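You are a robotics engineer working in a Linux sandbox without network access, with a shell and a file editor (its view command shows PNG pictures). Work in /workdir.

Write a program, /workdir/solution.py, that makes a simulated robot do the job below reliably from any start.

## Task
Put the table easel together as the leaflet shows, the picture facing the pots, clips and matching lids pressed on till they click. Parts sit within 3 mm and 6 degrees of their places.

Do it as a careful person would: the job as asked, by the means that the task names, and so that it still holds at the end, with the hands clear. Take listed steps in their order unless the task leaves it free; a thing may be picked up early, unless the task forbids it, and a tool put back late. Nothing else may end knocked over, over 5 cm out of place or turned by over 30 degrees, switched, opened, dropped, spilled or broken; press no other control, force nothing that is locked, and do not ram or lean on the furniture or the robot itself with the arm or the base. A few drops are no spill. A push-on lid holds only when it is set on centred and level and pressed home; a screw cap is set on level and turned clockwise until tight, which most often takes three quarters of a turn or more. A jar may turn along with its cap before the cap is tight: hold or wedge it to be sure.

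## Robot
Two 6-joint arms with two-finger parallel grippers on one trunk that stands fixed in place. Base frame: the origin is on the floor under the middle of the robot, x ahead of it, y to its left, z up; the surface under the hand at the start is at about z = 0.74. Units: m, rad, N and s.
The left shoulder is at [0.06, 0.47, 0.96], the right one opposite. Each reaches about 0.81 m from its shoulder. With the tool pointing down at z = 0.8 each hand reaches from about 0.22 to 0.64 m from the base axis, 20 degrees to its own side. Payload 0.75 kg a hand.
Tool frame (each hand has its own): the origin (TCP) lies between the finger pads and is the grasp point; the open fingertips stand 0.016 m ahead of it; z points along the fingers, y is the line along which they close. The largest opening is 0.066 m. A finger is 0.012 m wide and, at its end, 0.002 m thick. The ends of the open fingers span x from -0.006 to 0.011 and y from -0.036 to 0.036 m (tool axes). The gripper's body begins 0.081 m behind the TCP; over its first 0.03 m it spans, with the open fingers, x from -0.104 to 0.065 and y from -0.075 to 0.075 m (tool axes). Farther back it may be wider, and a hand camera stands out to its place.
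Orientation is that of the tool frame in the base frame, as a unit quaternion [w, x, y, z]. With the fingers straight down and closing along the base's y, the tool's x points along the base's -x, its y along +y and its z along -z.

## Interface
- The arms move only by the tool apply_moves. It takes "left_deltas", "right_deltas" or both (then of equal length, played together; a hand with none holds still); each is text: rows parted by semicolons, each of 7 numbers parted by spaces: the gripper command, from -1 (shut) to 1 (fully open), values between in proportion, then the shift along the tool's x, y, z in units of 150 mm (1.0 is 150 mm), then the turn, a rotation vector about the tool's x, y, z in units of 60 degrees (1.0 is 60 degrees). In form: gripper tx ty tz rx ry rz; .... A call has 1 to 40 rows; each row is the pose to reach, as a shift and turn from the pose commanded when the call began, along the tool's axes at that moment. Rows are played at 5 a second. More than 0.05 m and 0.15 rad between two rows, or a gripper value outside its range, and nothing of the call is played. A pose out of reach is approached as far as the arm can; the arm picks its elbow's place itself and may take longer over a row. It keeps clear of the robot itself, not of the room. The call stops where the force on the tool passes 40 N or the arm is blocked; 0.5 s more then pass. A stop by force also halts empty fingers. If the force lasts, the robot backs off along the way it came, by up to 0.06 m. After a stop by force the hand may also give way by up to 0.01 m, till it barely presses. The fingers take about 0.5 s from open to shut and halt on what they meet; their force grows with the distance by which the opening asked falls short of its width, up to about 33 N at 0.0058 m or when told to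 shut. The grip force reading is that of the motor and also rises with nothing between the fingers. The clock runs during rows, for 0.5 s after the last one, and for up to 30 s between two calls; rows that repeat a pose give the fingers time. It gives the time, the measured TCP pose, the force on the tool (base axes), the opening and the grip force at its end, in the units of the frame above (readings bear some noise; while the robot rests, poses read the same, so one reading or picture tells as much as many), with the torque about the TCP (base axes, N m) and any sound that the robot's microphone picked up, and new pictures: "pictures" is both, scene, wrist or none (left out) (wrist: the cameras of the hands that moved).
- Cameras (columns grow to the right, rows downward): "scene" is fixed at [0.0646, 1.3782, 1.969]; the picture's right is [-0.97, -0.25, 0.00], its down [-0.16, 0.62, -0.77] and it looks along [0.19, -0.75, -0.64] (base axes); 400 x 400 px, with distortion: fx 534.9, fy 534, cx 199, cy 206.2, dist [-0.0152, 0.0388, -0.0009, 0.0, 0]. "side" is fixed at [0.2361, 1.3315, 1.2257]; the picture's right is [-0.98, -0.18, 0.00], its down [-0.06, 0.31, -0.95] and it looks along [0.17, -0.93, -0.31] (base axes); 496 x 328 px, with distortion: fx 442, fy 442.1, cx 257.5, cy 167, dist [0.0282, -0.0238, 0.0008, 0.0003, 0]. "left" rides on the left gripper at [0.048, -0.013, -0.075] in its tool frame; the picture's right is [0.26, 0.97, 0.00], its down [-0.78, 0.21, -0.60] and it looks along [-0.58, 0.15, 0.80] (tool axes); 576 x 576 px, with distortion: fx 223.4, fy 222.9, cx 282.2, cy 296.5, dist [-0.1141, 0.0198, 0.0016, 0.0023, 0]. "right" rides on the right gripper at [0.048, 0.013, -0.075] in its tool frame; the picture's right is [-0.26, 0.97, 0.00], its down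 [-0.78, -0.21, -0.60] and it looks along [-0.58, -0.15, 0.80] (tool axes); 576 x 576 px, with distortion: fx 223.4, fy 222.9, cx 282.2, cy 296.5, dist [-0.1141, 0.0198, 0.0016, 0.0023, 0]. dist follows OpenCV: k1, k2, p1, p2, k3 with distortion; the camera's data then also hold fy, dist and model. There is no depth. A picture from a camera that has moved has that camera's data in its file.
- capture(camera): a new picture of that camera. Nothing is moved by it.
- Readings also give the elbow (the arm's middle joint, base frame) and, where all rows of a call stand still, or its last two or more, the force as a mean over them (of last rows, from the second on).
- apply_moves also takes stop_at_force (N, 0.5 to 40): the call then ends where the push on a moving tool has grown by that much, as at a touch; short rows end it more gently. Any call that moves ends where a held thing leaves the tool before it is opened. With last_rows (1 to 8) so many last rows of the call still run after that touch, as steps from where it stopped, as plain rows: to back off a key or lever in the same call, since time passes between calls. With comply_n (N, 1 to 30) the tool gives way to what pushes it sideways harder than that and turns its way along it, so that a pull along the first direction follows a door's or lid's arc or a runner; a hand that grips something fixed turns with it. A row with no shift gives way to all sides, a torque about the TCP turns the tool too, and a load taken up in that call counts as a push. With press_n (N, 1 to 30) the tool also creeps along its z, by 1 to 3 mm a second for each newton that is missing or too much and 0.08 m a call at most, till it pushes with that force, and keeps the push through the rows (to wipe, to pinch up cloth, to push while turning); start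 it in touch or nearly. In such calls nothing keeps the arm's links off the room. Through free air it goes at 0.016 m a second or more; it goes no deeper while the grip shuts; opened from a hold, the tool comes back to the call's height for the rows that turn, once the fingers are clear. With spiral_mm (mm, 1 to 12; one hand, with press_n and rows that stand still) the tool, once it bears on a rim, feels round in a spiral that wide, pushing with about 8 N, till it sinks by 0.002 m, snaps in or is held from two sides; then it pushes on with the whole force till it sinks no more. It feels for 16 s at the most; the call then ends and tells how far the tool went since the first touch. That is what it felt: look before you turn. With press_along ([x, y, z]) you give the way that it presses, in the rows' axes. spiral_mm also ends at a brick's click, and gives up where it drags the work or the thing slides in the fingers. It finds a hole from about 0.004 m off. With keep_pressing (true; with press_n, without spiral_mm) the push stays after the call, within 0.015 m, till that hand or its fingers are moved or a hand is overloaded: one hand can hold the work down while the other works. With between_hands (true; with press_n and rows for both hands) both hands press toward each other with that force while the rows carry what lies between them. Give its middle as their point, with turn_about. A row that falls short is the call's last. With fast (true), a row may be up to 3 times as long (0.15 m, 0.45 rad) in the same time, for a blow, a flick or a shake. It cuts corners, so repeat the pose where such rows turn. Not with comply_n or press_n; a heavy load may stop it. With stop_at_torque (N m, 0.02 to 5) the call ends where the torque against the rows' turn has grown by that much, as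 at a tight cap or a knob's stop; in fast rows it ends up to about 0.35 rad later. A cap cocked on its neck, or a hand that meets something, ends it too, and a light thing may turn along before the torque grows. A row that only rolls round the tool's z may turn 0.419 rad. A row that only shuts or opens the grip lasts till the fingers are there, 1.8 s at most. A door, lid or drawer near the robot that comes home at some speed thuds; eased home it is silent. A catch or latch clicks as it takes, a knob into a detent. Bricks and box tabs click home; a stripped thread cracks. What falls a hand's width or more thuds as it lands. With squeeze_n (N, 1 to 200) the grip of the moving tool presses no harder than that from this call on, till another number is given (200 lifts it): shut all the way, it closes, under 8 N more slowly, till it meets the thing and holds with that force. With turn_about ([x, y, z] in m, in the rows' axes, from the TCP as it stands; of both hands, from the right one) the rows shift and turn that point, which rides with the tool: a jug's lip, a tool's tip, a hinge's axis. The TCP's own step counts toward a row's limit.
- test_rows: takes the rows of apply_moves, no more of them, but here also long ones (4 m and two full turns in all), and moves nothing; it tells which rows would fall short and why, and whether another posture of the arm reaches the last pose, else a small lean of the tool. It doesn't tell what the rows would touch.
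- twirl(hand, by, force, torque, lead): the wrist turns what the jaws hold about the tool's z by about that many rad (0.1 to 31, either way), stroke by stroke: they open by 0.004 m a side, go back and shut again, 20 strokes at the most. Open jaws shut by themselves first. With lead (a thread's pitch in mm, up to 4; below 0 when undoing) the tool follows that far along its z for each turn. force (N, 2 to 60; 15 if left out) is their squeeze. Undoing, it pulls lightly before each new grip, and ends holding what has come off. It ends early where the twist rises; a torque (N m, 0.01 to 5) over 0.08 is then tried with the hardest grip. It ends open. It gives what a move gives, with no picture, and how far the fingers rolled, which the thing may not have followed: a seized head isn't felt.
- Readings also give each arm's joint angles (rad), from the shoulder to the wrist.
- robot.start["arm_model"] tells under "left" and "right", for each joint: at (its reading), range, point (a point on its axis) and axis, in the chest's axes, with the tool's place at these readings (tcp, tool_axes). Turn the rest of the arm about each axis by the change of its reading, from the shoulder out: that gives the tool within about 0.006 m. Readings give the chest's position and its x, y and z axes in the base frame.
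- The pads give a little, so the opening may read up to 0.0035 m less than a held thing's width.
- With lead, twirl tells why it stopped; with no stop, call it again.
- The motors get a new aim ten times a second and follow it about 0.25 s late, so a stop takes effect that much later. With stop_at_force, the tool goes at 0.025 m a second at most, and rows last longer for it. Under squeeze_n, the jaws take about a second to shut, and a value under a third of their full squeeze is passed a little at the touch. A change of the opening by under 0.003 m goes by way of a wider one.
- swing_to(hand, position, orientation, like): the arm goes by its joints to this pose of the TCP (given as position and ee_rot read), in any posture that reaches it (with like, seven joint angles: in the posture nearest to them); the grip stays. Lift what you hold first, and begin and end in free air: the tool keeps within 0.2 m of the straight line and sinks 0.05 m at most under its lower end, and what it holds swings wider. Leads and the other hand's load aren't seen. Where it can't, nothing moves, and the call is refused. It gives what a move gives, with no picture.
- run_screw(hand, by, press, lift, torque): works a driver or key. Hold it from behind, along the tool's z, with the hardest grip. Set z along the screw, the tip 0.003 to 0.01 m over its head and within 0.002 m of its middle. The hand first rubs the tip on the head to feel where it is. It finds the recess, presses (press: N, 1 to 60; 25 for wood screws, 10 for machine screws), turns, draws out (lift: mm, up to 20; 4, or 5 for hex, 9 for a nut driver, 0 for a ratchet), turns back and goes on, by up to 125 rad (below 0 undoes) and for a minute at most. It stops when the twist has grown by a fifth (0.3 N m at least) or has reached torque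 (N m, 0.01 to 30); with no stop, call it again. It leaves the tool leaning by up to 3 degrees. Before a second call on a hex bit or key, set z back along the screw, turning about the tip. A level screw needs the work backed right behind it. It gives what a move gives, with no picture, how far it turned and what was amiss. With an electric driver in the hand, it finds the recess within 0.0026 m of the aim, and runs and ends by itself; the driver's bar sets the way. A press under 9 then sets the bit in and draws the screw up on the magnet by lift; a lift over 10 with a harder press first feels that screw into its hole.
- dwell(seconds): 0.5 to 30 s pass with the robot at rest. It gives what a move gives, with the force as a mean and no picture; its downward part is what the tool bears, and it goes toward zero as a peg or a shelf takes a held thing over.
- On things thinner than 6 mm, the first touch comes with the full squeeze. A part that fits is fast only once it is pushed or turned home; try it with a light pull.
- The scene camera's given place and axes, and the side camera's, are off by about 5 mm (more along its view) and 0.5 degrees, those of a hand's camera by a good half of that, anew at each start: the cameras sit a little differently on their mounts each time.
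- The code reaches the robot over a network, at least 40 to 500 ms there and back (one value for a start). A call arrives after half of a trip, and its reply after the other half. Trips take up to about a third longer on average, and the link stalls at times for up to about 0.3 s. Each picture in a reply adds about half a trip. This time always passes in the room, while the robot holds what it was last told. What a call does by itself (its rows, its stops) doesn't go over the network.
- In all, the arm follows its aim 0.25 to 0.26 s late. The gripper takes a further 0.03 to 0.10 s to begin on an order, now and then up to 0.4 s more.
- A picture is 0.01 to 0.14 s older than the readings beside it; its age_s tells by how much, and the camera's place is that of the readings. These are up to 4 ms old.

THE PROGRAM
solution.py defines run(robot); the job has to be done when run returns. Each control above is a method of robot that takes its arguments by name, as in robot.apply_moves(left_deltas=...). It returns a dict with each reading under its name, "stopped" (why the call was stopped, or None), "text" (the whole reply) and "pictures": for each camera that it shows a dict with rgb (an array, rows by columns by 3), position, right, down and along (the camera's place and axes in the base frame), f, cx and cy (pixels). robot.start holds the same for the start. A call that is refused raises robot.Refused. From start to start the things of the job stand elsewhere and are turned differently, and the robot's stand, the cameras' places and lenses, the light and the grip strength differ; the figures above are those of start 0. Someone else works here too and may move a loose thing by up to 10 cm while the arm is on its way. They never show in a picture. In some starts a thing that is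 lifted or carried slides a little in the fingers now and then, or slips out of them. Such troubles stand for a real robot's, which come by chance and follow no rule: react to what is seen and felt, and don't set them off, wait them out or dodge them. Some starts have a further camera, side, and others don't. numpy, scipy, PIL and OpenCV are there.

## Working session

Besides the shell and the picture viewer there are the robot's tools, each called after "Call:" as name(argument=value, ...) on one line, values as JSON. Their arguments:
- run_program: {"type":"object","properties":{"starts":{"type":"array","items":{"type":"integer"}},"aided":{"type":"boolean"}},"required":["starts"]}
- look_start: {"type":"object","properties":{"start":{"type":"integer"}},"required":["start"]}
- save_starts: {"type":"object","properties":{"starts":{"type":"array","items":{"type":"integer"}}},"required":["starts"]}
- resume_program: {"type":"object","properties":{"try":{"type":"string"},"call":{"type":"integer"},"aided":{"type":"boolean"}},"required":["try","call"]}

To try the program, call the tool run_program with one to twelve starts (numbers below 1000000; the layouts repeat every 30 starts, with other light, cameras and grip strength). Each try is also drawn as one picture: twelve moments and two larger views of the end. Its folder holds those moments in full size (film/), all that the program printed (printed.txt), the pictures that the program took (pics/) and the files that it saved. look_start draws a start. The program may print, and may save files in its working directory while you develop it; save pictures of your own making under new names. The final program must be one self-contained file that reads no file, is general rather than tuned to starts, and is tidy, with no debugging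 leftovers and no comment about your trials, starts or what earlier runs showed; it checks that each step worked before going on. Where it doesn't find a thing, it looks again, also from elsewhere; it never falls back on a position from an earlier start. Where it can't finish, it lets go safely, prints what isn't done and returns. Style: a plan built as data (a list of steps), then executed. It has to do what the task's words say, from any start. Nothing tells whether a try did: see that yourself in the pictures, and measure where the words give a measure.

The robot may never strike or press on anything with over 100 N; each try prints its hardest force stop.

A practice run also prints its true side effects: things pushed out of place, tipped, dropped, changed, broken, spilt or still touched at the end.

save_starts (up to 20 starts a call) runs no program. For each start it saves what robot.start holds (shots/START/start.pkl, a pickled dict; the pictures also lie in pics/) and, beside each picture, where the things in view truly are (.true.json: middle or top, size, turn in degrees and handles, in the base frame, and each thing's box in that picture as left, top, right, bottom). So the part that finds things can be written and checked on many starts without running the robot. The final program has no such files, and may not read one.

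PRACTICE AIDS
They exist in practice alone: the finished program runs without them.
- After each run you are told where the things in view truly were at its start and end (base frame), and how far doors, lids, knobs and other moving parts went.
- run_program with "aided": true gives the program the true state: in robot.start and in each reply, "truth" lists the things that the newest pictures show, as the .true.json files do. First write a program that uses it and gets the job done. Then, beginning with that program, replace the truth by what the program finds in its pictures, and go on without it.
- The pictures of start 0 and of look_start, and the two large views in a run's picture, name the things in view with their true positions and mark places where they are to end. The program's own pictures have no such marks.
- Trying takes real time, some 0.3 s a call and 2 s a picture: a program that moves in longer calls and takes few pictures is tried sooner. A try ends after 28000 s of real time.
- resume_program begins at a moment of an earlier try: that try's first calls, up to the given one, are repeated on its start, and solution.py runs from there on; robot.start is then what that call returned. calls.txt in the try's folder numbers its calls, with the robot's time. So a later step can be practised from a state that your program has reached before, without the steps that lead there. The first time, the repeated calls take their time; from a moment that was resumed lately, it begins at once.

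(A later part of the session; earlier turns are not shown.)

```bash
cd /workdir && ls && wc -l src/*
```

```text
__pycache__
an1.py
an2.py
base.py
build.py
cal005.py
cal012.pkl
campose005.pkl
colours.pkl
core.py
dev.py
devrun.py
ed.py
ex.py
feas.py
feas2.py
fitarm.py
fitbase.py
fitdim.py
hov.py
layouts.py
meas.py
mk.sh
mka.sh
mkscenes.py
mont.py
near.py
o1.txt
o2.txt
off.py
paper.py
pics
pm.py
runs
scenes
shots
sol_037.py
solution.py
src
start0
stuck
t1.py
t10.py
t11.py
t12.py
t13.py
t14.py
t15.py
t16.py
t2.py
t3.py
t4.py
t5.py
t6.py
t7.py
t8.py
t9.py
v
why.py
z.py
   108 src/a_pose.py
    69 src/b_kin.py
   109 src/c_shape.py
   204 src/d_parts.py
   122 src/e_view.py
   122 src/f_match.py
   173 src/f_seek.py
   179 src/g_arm.py
   206 src/h_room.py
   174 src/i_scene.py
   212 src/j_plan.py
   166 src/k_hand.py
   122 src/k_insert.py
   122 src/k_relay.py
   292 src/l_job.py
  2380 total
```

```bash
cd /workdir && cat build.py devrun.py && cat src/a_pose.py src/b_kin.py src/c_shape.py src/d_parts.py
```

```text
import glob,sys,re
def source(skip=()): return ''.join(open(f).read() for f in sorted(glob.glob('/workdir/src/*.py')) if not any(s in f for s in skip))
def clean(s):
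    s=''.join(l for l in s.splitlines(True) if '# DEV' not in l).replace('job.steps = ','')
    s=re.sub(r'\n\n\n+(?=    )','\n\n',s)
    return re.sub(r'\n\n\n\n+','\n\n\n',s).rstrip()+'\n'
if __name__=='__main__':
    open('/workdir/core.py','w').write(source())
    if len(sys.argv)>1: open('/workdir/solution.py','w').write(clean(source()))
import sys; sys.path.insert(0,'/workdir')
from dev import *
def run(robot): main(robot)
"""Puts the table easel together.

The hand cameras find every part by fitting its known shape to colours and edges. The arms are calibrated
against the easel's base, the base is turned to where both arms reach it, and each part is then picked up,
lined up over its place under both hand cameras, pressed home and checked.
"""
import copy
import itertools
from dataclasses import dataclass

import cv2
import numpy as np
from scipy.ndimage import gaussian_filter1d
from scipy.optimize import least_squares
from scipy.sparse import csr_matrix
from scipy.sparse.csgraph import dijkstra
from scipy.spatial import cKDTree
from scipy.spatial.distance import cdist
from scipy.spatial.transform import Rotation

MM = 1e-3
DEG = np.pi / 180
TABLE = 0.74
X, Y, Z = np.eye(3)
norm = np.linalg.norm
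RANDOM = np.random.default_rng(0)


class Trouble(Exception):
    """A step did not go as planned."""


# ---------------------------------------------------------------- poses (4 x 4 matrices, single or stacked)

def pose(place=(0, 0, 0), turn=(0, 0, 0)):
    """The pose with this origin and rotation vector."""
    place, turn = np.broadcast_arrays(np.asarray(place, float), np.asarray(turn, float))
    T = np.zeros(place.shape[:-1] + (4, 4))
    T[..., :3, :3] = Rotation.from_rotvec(turn.reshape(-1, 3).copy()).as_matrix().reshape(place.shape + (3,))
    T[..., :3, 3] = place
    T[..., 3, 3] = 1
    return T


def spin(axis, angle):
    return pose(turn=np.multiply.outer(angle, axis))


def frame(place, x, y, z):
    T = np.eye(4)
    u, _, v = np.linalg.svd(np.column_stack([x, y, z]))
    T[:3, :3], T[:3, 3] = u @ v, place
    return T


def inv(T):
    return np.linalg.inv(T)


def apply(T, points):
    return points @ np.swapaxes(T[..., :3, :3], -1, -2) + T[..., None, :3, 3]


def nudge(T, twist):
    """T shifted, and turned about its own origin, along the outer axes."""
    out = pose(turn=twist[..., 3:]) @ T
    out[..., :3, 3] = T[..., :3, 3] + twist[..., :3]
    return out


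def shifted(T, by):
    return pose(by) @ T


def twist_to(A, B):
    """The twist that nudges A to B."""
    turn = Rotation.from_matrix(B[..., :3, :3] @ np.swapaxes(A[..., :3, :3], -1, -2)).as_rotvec()
    return np.concatenate([B[..., :3, 3] - A[..., :3, 3], turn], -1)


def apart(A, B):
    """Distance and angle between two poses."""
    twist = twist_to(A, B)
    return norm(twist[..., :3], axis=-1), norm(twist[..., 3:], axis=-1)


def yaw_of(T):
    return np.arctan2(T[..., 1, 0], T[..., 0, 0])


def level(T):
    """The like pose, flat on the table."""
    return pose(np.r_[T[:2, 3], TABLE], Z * yaw_of(T))


def unit(v):
    return v / (norm(v, axis=-1, keepdims=True) + 1e-12)


def dot(a, b):
    return (a * b).sum(-1)


def spread(shift, turn):
    """Standard deviations of a pose, from mm and degrees (one number or three each)."""
    return np.r_[np.broadcast_to(shift, 3) * MM, np.broadcast_to(turn, 3) * DEG]


# ---------------------------------------------------------------- the arms' kinematics

UPPER_ARM, FOREARM, HAND = np.hypot(0.3, 0.05955), 0.3, 0.1998
ELBOW_BEND = np.arctan2(0.05955, 0.3)
LOWEST = np.array([-2.9, -1.6, 0.2, -2.3, 0.22, -2.9])
HIGHEST = np.array([2.9, 1.22, 2.9, 2.3, 2.08, 2.9])
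REACH, UTMOST_REACH = 0.585, 0.598  # from shoulder to wrist


def turned(axis, angle):
    """Like spin about a base axis, but quicker for many angles."""
    T = np.zeros(np.shape(angle) + (4, 4)) + np.eye(4)
    i, j = (axis + 1) % 3, (axis + 2) % 3
    T[..., i, i] = T[..., j, j] = np.cos(angle)
    T[..., j, i] = np.sin(angle)
    T[..., i, j] = -np.sin(angle)
    return T


class Chain:
    """An ideal arm. Joint angles are the six that move; they may be stacked."""

    def __init__(self, side):
        self.side = side
        self.shoulder = np.array([0.06, 0.47 * side, 0.96])

    def links(self, q):
        """Poses of the turret, the forearm (at the elbow), the wrist and the tool."""
        q = np.moveaxis(q, -1, 0)
        turret = shifted(turned(2, -self.side * q[0]), self.shoulder)
        forearm = turret @ turned(1, q[1] + ELBOW_BEND) @ shifted(turned(1, q[2] - ELBOW_BEND), Z * UPPER_ARM)
        wrist = forearm @ shifted(turned(2, -self.side * q[3]), Z * FOREARM)
        return turret, forearm, wrist, wrist @ turned(1, q[4]) @ shifted(turned(2, -self.side * q[5]), Z * HAND)

    def tool(self, q):
        return self.links(q)[3]

    def stretch(self, T):
        return norm(T[..., :3, 3] - T[..., :3, 2] * HAND - self.shoulder, axis=-1)

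    def joints(self, T):
        x, y, z = np.moveaxis(T[..., :3, 3] - T[..., :3, 2] * HAND - self.shoulder, -1, 0)
        span = self.stretch(T)
        corner = lambda near, far: np.arccos(np.clip((near ** 2 + span ** 2 - far ** 2) / (2 * near * span), -1, 1))
        heading, slope = np.arctan2(y, x), np.arctan2(np.hypot(x, y), z)
        lift, fore = slope - corner(UPPER_ARM, FOREARM) - ELBOW_BEND, slope + corner(FOREARM, UPPER_ARM)
        M = turned(1, -fore) @ turned(2, -heading) @ T
        return np.stack([-self.side * heading, lift, fore - lift, -self.side * np.arctan2(M[..., 1, 2], M[..., 0, 2]),
                         np.arccos(np.clip(M[..., 2, 2], -1, 1)), -self.side * np.arctan2(M[..., 2, 1], -M[..., 2, 0])], -1)

    def levers(self, q):
        """The lever with which the arm's weight loads each joint."""
        turret, forearm, wrist, tool = self.links(q)
        elbow, joint, hand = forearm[..., :3, 3], wrist[..., :3, 3], wrist[..., :3, 3] + 0.09 * tool[..., :3, 2]
        ahead, moment = turret[..., :3, 0], np.cross(Z, hand - joint)
        out = np.zeros(np.shape(q))
        out[..., 1] = dot(0.4 * elbow + 0.3 * joint + 0.3 * hand - self.shoulder, ahead)
        out[..., 2] = dot((joint + hand) / 2 - elbow, ahead)
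        out[..., 3] = -self.side * dot(moment, wrist[..., :3, 2])
        out[..., 4] = dot(moment, wrist[..., :3, 1])
        return out

    def rest_offset(self, q, direction):
        """Where soft joints with friction come to rest, relative to their command, after moving in a direction."""
        levers = self.levers(q)
        middle = [0, 0.006, 0.007, 0, 0.0005, -0.0007] + levers * [0, 0.05, 0, 0.09, 0.03, 0]
        return middle - direction * ([0.003, 0.010, 0.009, 0.004, 0.0055, 0.0042] + levers * [0, 0.03, 0, 0, 0, 0])


# ---------------------------------------------------------------- shapes

class Shape:
    """A rigid shape, as points along its edges (to match with pictures) and triangles (to tell what hides what).

    It is drawn in mm and kept in m."""
    SPACING = 2.5

    def __init__(self):
        self.edges, self.facets = [], []

    def edge(self, a, b, normal, other, convex=True):
        count = max(1, int(norm(b - a) / self.SPACING))
        for t in (np.arange(count) + 0.5) / count:
            self.edges.append(np.r_[(a + t * (b - a)) * MM, unit(b - a), normal, other, convex, norm(b - a) / count * MM])

    def face(self, loop, normal, weight=1):
        """A fan of signed triangles, so that concave faces and holes need no cutting up."""
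        fan = [(loop[0], b, c) for b, c in zip(loop[1:], loop[2:])]
        areas = np.array([np.cross(b - a, c - a) @ normal for a, b, c in fan])
        for (a, b, c), area in zip(fan, areas):
            if abs(area) > 1e-9:
                self.facets.append(np.r_[a * MM, b * MM, c * MM, normal, weight * np.sign(area * areas.sum())])

    def prism(self, outline, axis, low, high, pocket=False, top=None):
        """An outline drawn out along an axis, where it may taper to `top`; a pocket is cut into the face at `high`."""
        up = np.eye(3)[axis]
        lower = np.insert(np.array(outline, float), axis, low, axis=1)
        upper = np.insert(np.array(outline if top is None else top, float), axis, high, axis=1)
        after = np.roll(lower, -1, 0)
        walls = unit(np.cross(after - lower, upper - lower)) * np.sign(np.cross(lower, after).sum(0) @ up) * (-1 if pocket else 1)
        self.face(upper, up, -1 if pocket else 1)
        self.face(lower, up if pocket else -up)
        for i in range(len(lower)):
            self.face(np.array([lower[i - 1], lower[i], upper[i], upper[i - 1]]), walls[i - 1])
            self.edge(upper[i - 1], upper[i], up, walls[i - 1])
            if not pocket:
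                self.edge(lower[i - 1], lower[i], -up, walls[i - 1])
                self.edge(lower[i], upper[i], walls[i - 1], walls[i], (after[i] - lower[i]) @ walls[i - 1] < 0)
        return self

    def lathe(self, profile, count=32):
        """A closed profile of (radius, height), going up on the outside, turned about z."""
        profile = np.array(profile, float)
        ring = lambda r, z, shift=0: np.insert(circle(0, 0, r, count, shift), 2, z, axis=1)
        steps = unit(np.roll(profile, -1, 0) - profile)
        normals = [ring(dz, -dr, 0.5) for dr, dz in steps]
        for k, (radius, height) in enumerate(profile):
            here, there = ring(radius, height), ring(*profile[(k + 1) % len(profile)])
            convex = steps[k - 1, 0] * steps[k, 1] > steps[k - 1, 1] * steps[k, 0]
            for i in range(count):
                if radius > 0 or norm(there[i, :2]) > 0:
                    self.face(np.array([here[i - 1], here[i], there[i], there[i - 1]]), normals[k][i - 1])
                if radius > 0:
                    self.edge(here[i - 1], here[i], normals[k - 1][i - 1], normals[k][i - 1], convex)
                if steps[k, 1] > 0.9 and radius > 0:
                    self.edge(here[i], there[i], normals[k][i - 1], normals[k][i])
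        return self

    def paint(self, outline, axis, level, facing):
        """A border between two colours on a face."""
        loop = np.insert(np.array(outline, float), axis, level, axis=1)
        for i in range(len(loop)):
            self.edge(loop[i - 1], loop[i], facing * np.eye(3)[axis], facing * np.eye(3)[axis], False)
        return self

    def done(self):
        edges, facets = np.array(self.edges), np.array(self.facets)
        self.points, self.tangents, self.normals, self.others = np.split(edges[:, :12], 4, 1)
        self.convex, self.lengths = edges[:, 12] > 0, edges[:, 13]
        bend = dot(self.normals, self.others)
        self.sharp = (bend < 0.6) | (bend > 0.99999)
        self.ranks = np.arange(len(edges)) * 0.618034 % 1
        self.corners, self.facing, self.weights = facets[:, :9].reshape(-1, 3, 3), facets[:, 9:12], facets[:, 12]
        self.low, self.high = self.corners.min((0, 1)), self.corners.max((0, 1))
        self.middle, self.radius = (self.low + self.high) / 2, norm(self.high - self.low) / 2
        return self

    def hides(self, eye, points):
        """Which points the shape hides from the eye (all in its own frame)."""
        rays = points - eye
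        hidden = np.zeros(len(points), bool)
        near = norm(np.cross(unit(rays), self.middle - eye), axis=1) < self.radius
        if near.any():
            depth = dot(self.corners[:, 0] - eye, self.facing)
            front = depth < 0
            a, b, c = np.moveaxis(self.corners[front] - eye, 1, 0)
            rays = rays[near]
            sides = [rays @ np.cross(u, v).T > 0 for u, v in ((a, b), (b, c), (c, a))]
            before = (rays - unit(rays) * 0.7 * MM) @ self.facing[front].T < depth[front]
            hidden[near] = ((sides[0] == sides[1]) & (sides[1] == sides[2]) & before) @ self.weights[front] > 0.5
        return hidden


def circle(x, y, radius, count=24, shift=0):
    angles = (np.arange(count) + shift) * 2 * np.pi / count
    return np.c_[x + radius * np.cos(angles), y + radius * np.sin(angles)]


def rectangle(x0, x1, y0, y1):
    return [(x0, y0), (x1, y0), (x1, y1), (x0, y1)]


def notch(start, end, rim, floor, chamfer):
    """The corners of a notch whose mouth is chamfered, in the order from start to end."""
    wide, deep = chamfer * np.sign(end - start), rim + chamfer * np.sign(floor - rim)
    return [(start - wide, rim), (start, deep), (start, floor), (end, floor), (end, deep), (end + wide, rim)]


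# ---------------------------------------------------------------- the parts (drawn in mm)

def box(x0, x1, y0, y1, z0, z1, radius=0, tip=0):
    """A box, grown sideways by a radius and tipped about x: its pose, its half sizes and the radius."""
    low, high = np.array([x0, y0, z0]) * MM, np.array([x1, y1, z1]) * MM
    return pose((low + high) / 2, X * tip * DEG), (high - low) / 2, radius * MM


def grips(points, closing, width, angles=range(-90, 91, 10)):
    """Tool poses that pinch these points, from above and leaning to either side, each with the width between the pads."""
    ahead = frame((0, 0, 0), np.cross(closing, -Z), closing, -Z) if abs(closing[2]) < 0.5 else frame((0, 0, 0), X, Z, -Y)
    return [(pose(np.array(point) * MM) @ ahead @ spin(Y, angle * DEG) @ spin(Z, flip) @ pose(-PINCH), width * MM)
            for point in points for angle in angles for flip in (0, np.pi)]


class Kind:
    """What is known of a sort of thing: its shape, its colour, boxes that enclose it, and how it can lie and be held."""

    def __init__(self, name, colour, shape, boxes, turns=1, lying=(), fitting=(), other=(), tilts=()):
        self.name, self.colour, self.shape, self.boxes = name, colour, shape.done(), boxes
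        self.symmetries = spin(Z, np.arange(turns) * 2 * np.pi / turns)
        self.round = turns > 2
        # A thin thing can also be pinched askew: it tilts by an angle about some height, if the fingers gape so much more.
        tilted = [(turn @ pose(Z * z * MM, X * sign * angle * DEG) @ pose(-Z * z * MM), gape * MM)
                  for angle, z, gape in tilts for sign in (-1, 1) for turn in self.symmetries]
        self.variants = np.array([*self.symmetries, *[T for T, _ in tilted]])
        self.gapes = 2 * PLAY + np.array([0] * turns + [gape for _, gape in tilted])
        stances = [np.eye(4)] + [pose(turn=np.array(turn) * DEG) for turn in lying]
        self.stances = [shifted(T, Z * (TABLE - apply(T, shape.points)[:, 2].min())) for T in stances]
        self.grips = np.array([T for T, _ in [*fitting, *other]])
        self.widths = np.array([width for _, width in [*fitting, *other]])
        self.fitting = np.arange(len(self.grips)) < len(fitting)
        self.skin = shape.points[shape.ranks < shape.lengths / (12 * MM)]


def finger_section(sign, width, x0, x1, y0, y1):
    return rectangle(x0, x1, sign * (width / MM / 2 + y0), sign * (width / MM / 2 + y1))


def finger(sign, width):
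    """The corners of a finger's blade and of its root, in the tool's frame."""
    layer = lambda z, *bounds: np.insert(finger_section(sign, width, *bounds), 2, z, axis=1) * MM
    return (np.vstack([layer(16, *BLADE_TIP), layer(-40, *BLADE_ROOT)]), np.vstack([layer(z, -28, 25, 6.5, 27.5) for z in (-39, -70)]))


def fingertips_shape():
    shape = Shape()
    for sign in (-1, 1):
        shape.prism(finger_section(sign, OPEN, *BLADE_ROOT), 2, -40, 16, top=finger_section(sign, OPEN, *BLADE_TIP))
    shape.edges = [edge for edge in shape.edges if edge[2] > -26 * MM]
    return shape


OPEN = 0.066
PLAY = 0.006  # the least gap between an open finger and the thing
BLADE_TIP, BLADE_ROOT = (-2, 7.7, 0, 1.65), (-22.8, 18.8, 5.7, 26.5)
FINGERTIPS = Kind('fingertips', None, fingertips_shape(), [])
FINGERTIPS.shape.sharp[:] = False
PINCH = np.array([2.8, 0, 11]) * MM
WELLS, PAINTS = (-75, 0, 75), ('yellow', 'red', 'brown')
SLOPE = 15 * DEG
ALL_ROUND = range(-180, 180, 15)


def base_shape():
    shape = Shape().prism(rectangle(-130, 130, -102.5, 102.5), 2, 0, 20)
    for x in (-90, 90):
        shape.prism(rectangle(x - 5, x + 5, 12, 72.6), 2, 6, 20, pocket=True)
    for x in WELLS:
        shape.prism(circle(x, -67.5, 21), 2, 6, 20, pocket=True).paint(circle(x, -67.5, 29), 2, 20, 1)
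    return shape


def side_shape():
    tab = [(-16.5, 13), (-16.5, 3), (-13.5, 0), (40.4, 0), (43.4, 3), (43.4, 13)]
    top = [(63.5, 13), (50.3, 153), *notch(35.5, 25.4, 153, 140.8, 2), (4.3, 153)]
    foot = [(-26.6, 36.8), *notch(-37.5, -47.6, 36.8, 24.7, 2), (-63.5, 36.8), (-63.5, 13)]
    return Shape().prism(tab + top + foot, 0, -4.5, 4.5)


def rail_shape():
    bottom = [(-110, 0), *notch(-95.1, -84.9, 0, 10, 2), *notch(84.9, 95.1, 0, 10, 2), (110, 0)]
    return Shape().prism(bottom + [(110, 34), (-110, 34)], 1, -4.5, 4.5)


def picture_shape():
    top = [(105, 148), *notch(76, 44.3, 148, 143, 1.8), *notch(-44.3, -76, 148, 143, 1.8), (-105, 148)]
    shape = Shape().prism([(-105, 0), (105, 0)] + top, 1, -3, 3)
    for outline in rectangle(-97.5, 97.5, 9.5, 138.1), circle(-35, 84, 11.5), circle(39, 71.1, 9.1):
        shape.paint(outline, 1, -3, -1)
    return shape


def rest_shape():
    bar = [(-75, 10), (75, 10), (75, 26), *[p for y in (52, 0, -52) for p in notch(y + 5, y - 5, 26, 14, 0.1)], (-75, 26)]
    return Shape().prism(rectangle(-75, 75, -75, 75), 2, 0, 10).prism(bar, 0, -70, -50).prism(bar, 0, 50, 70)


BASE = Kind('base', 'bright', base_shape(), [box(-130, 130, -102.5, 102.5, 0, 20)],
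            fitting=grips([(-37.5, -67.5, 16), (37.5, -67.5, 16)], X, 33, range(-40, 41, 10)),
            other=grips([(-116, 42, 16), (116, 42, 16)], X, 35, range(-40, 41, 10)))
SIDE = Kind('side', 'green', side_shape(),
            [box(-4.5, 4.5, -63.5, 63.5, 13, 37), box(-4.5, 4.5, -16.5, 43.4, 0, 13), box(-4.5, 4.5, 4, 57, 37, 153),
             box(-4.5, 4.5, -11, 21, 31, 151, tip=-15), box(-4.5, 4.5, 40, 58, 14, 152, tip=5.4)],
            lying=[(0, 90, 0), (0, -90, 0)],
            fitting=grips([(0, 13.5, z) for z in (50, 75, 100, 120)], X, 9),
            other=grips([(0, 45, 60), (0, 35, 115), (0, -5, 35)], X, 9, ALL_ROUND)
            + grips([(0, 25, 130)], Y, 53, ALL_ROUND) + grips([(0, -30, 25)], Z, 24, ALL_ROUND))
RAIL = Kind('rail', 'orange', rail_shape(), [box(-110, 110, -4.5, 4.5, 0, 34)], 2, lying=[(90, 0, 0)],
            fitting=grips([(x, 0, 20) for x in (0, 20, 40, 60)], Y, 9) + grips([(x, 2.5, 17) for x in (0, 30)], Z, 34, ALL_ROUND),
            other=grips([(80, 0, 24), (100, 0, 24)], Y, 9) + grips([(65, 2.5, 17)], Z, 34, ALL_ROUND),
            tilts=[(18, 20, 8), (30, 22, 12), (45, 25, 16)])
PICTURE = Kind('picture', 'pale', picture_shape(), [box(-105, 105, -3, 3, 0, 148)], lying=[(-90, 0, 0), (90, 0, 0)],
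               fitting=grips([(x, 0, 132) for x in (-88, -30, 0, 30, 88)], Y, 6),
               other=grips([(-85, 0, 100), (85, 0, 100)], Y, 6, range(-120, 121, 15)) + grips([(0, 0, 140)], Y, 6, range(-60, 61, 15)),
               tilts=[(9, 6, 44), (19, 70, 48), (28, 95, 48)])
CLIP = Kind('clip', 'grey', Shape().prism([(-9, 0), *notch(-3.4, 3.4, 0, 16, 2.3), (9, 0), (9, 30), (-9, 30)], 0, -15, 15),
            [box(-15, 15, -9, 9, 0, 30)], 2, lying=[(90, 0, 0), (0, 90, 0), (180, 0, 0)],
            fitting=grips([(0, 0, 20)], Y, 18),
            other=grips([(0, 0, 15)], Y, 18, ALL_ROUND) + grips([(0, 0, 20)], X, 30, ALL_ROUND) + grips([(0, 0, 15)], Z, 30, ALL_ROUND))
POT_SHAPE = Shape().lathe([(0, 0), (18, 0), (20, 2), (20, 35.3), (17.7, 35.3), (17.7, 44), (15, 44), (15, 37), (0, 37)])
LID_SHAPE = Shape().lathe([(18.5, 0), (22, 0), (22, 12.6), (7.2, 12.6), (7.2, 9), (18.5, 9)])
POTS = {colour: Kind(colour + ' pot', colour, POT_SHAPE, [box(0, 0, 0, 0, 0, 44, 20)], 24, lying=[(90, 0, 0)],
                     fitting=grips([(0, 0, 25)], Y, 40, range(0, 61, 5)) + grips([(0, 0, 32)], Y, 40, (48, 51, 54)),
                     other=grips([(0, 0, 18)], Y, 40, ALL_ROUND))
        for colour in PAINTS}
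LIDS = {colour: Kind(colour + ' lid', colour, LID_SHAPE, [box(0, 0, 0, 0, 0, 12.6, 22)], 24,
                     fitting=grips([(0, 0, 8.5)], Y, 44, range(0, 61, 5)), other=grips([(0, 0, 6.3)], Y, 44, ALL_ROUND))
        for colour in PAINTS}
BLOCK = Kind('slotted block', 'brown', Shape().prism(rectangle(-70, 70, -57.5, 57.5), 2, 0, 30), [box(-70, 70, -57.5, 57.5, 0, 30)], 2)
REST = Kind('slotted rest', 'brown', rest_shape(), [box(-75, 75, -75, 75, 0, 14), box(-70, -50, -75, 75, 0, 26), box(50, 70, -75, 75, 0, 26)], 2)
LEAFLET = Kind('leaflet', 'pale', Shape().prism([(-96.5, 0), (-95.5, 0), (45, 265), (44, 265)], 0, -210, 210),
               [box(-210, 210, -29, -22, -18, 283, tip=-28), box(-210, 210, -90, 97, 0, 12), box(-210, 210, 0, 97, 0, 170)])


class Thing:
    """A thing on the table. Its pose is kept relative to what carries it: a hand, the base, or nothing."""

    def __init__(self, kind, T):
        self.kind, self.carrier, self.relative = kind, None, T

    @property
    def T(self):
        return self.relative if self.carrier is None else self.carrier.T @ self.relative

    @T.setter
    def T(self, T):
        self.relative = T if self.carrier is None else inv(self.carrier.T) @ T

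    @property
    def middle(self):
        return apply(self.T, self.kind.shape.middle)[0]

    def ride(self, carrier):
        T, self.carrier = self.T, carrier
        self.T = T

    def boxes(self, T=None):
        T = self.T if T is None else T
        return [(T @ place, half, radius) for place, half, radius in self.kind.boxes]


# ---------------------------------------------------------------- distances

TABLE_TOP = box(-2000, 2000, -2000, 2000, 0, TABLE / MM)
TRUNK = [box(-200, 178, -600, 600, 780, 842), box(60, 60, 470, 470, 830, 1000, 85), box(60, 60, -470, -470, 830, 1000, 85)]


def distances(points, solid):
    """Signed distances of points from a box."""
    T, half, radius = solid
    over = abs((points - T[:3, 3]) @ T[:3, :3]) - half
    x, y, z = over[..., 0], over[..., 1], over[..., 2]
    flat = np.hypot(np.maximum(x, 0), np.maximum(y, 0)) + np.minimum(np.maximum(x, y), 0) - radius
    return np.hypot(np.maximum(flat, 0), np.maximum(z, 0)) + np.minimum(np.maximum(flat, z), 0)


def clearance(centres, radii, boxes, enough=0.04):
    """For each set of balls, the least distance to any box, up to `enough`."""
    least = np.full(len(centres), enough)
    if len(centres):
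        low, high = centres.min(1) - np.max(radii) - enough, centres.max(1) + np.max(radii) + enough
        for solid in boxes:
            middle, extent = solid[0][:3, 3], abs(solid[0][:3, :3]) @ solid[1] + solid[2]
            near = ((low < middle + extent) & (high > middle - extent)).all(1) & (least > -0.02)
            if near.any():
                least[near] = np.minimum(least[near], (distances(centres[near], solid) - radii).min(1))
    return least


def hand_balls(width):
    """Balls (centre and radius) that fill the gripper, in the tool's frame, for one opening or several."""
    depth = np.array([0, 0.07, 0.15, 0.25, 0.37, 0.5, 0.65, 0.82, 1])[:, None]
    tips, roots = rectangle(-2, 7.7, 0, 1.7) + [(2.8, 0)], rectangle(-23, 21, 5.7, 26.5) + [(0, 5.7)]
    blade = np.vstack([np.r_[tip, 16, 0] + depth * np.r_[np.subtract(root, tip), -56, 0] for tip, root in zip(tips, roots)])
    jaw = np.vstack([blade, [(x, 17, z, 12) for x in (-19, -2, 15) for z in (-48, -66)]]) * MM
    jaw = jaw + np.multiply.outer(width, [[0, 0.5, 0, 0]])
    body = [(x, y, -92, 14) for x in (-8, 8) for y in range(-60, 61, 20)] + [(x, y, -104, 15) for x in (-22, 20) for y in (-18, 18)]
    body += [(x, y, z, 0) for x in (-21, -7, 7, 21) for y in (-75, 75) for z in (-78, -102)] + [(50, y, -93, 19) for y in (-14, 14)]
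    body += [(x, y, z, 25) for x, z in ((-92, -116), (-70, -110)) for y in (-8, 8)]
    body += [(-46, 0, -120, 18), (0, 0, -130, 42), (0, 0, -170, 36), (0, 0, -205, 40)]
    return np.concatenate([jaw, jaw * [1, -1, 1, 1], np.broadcast_to(np.array(body) * MM, jaw.shape[:-2] + (len(body), 4))], -2)
```

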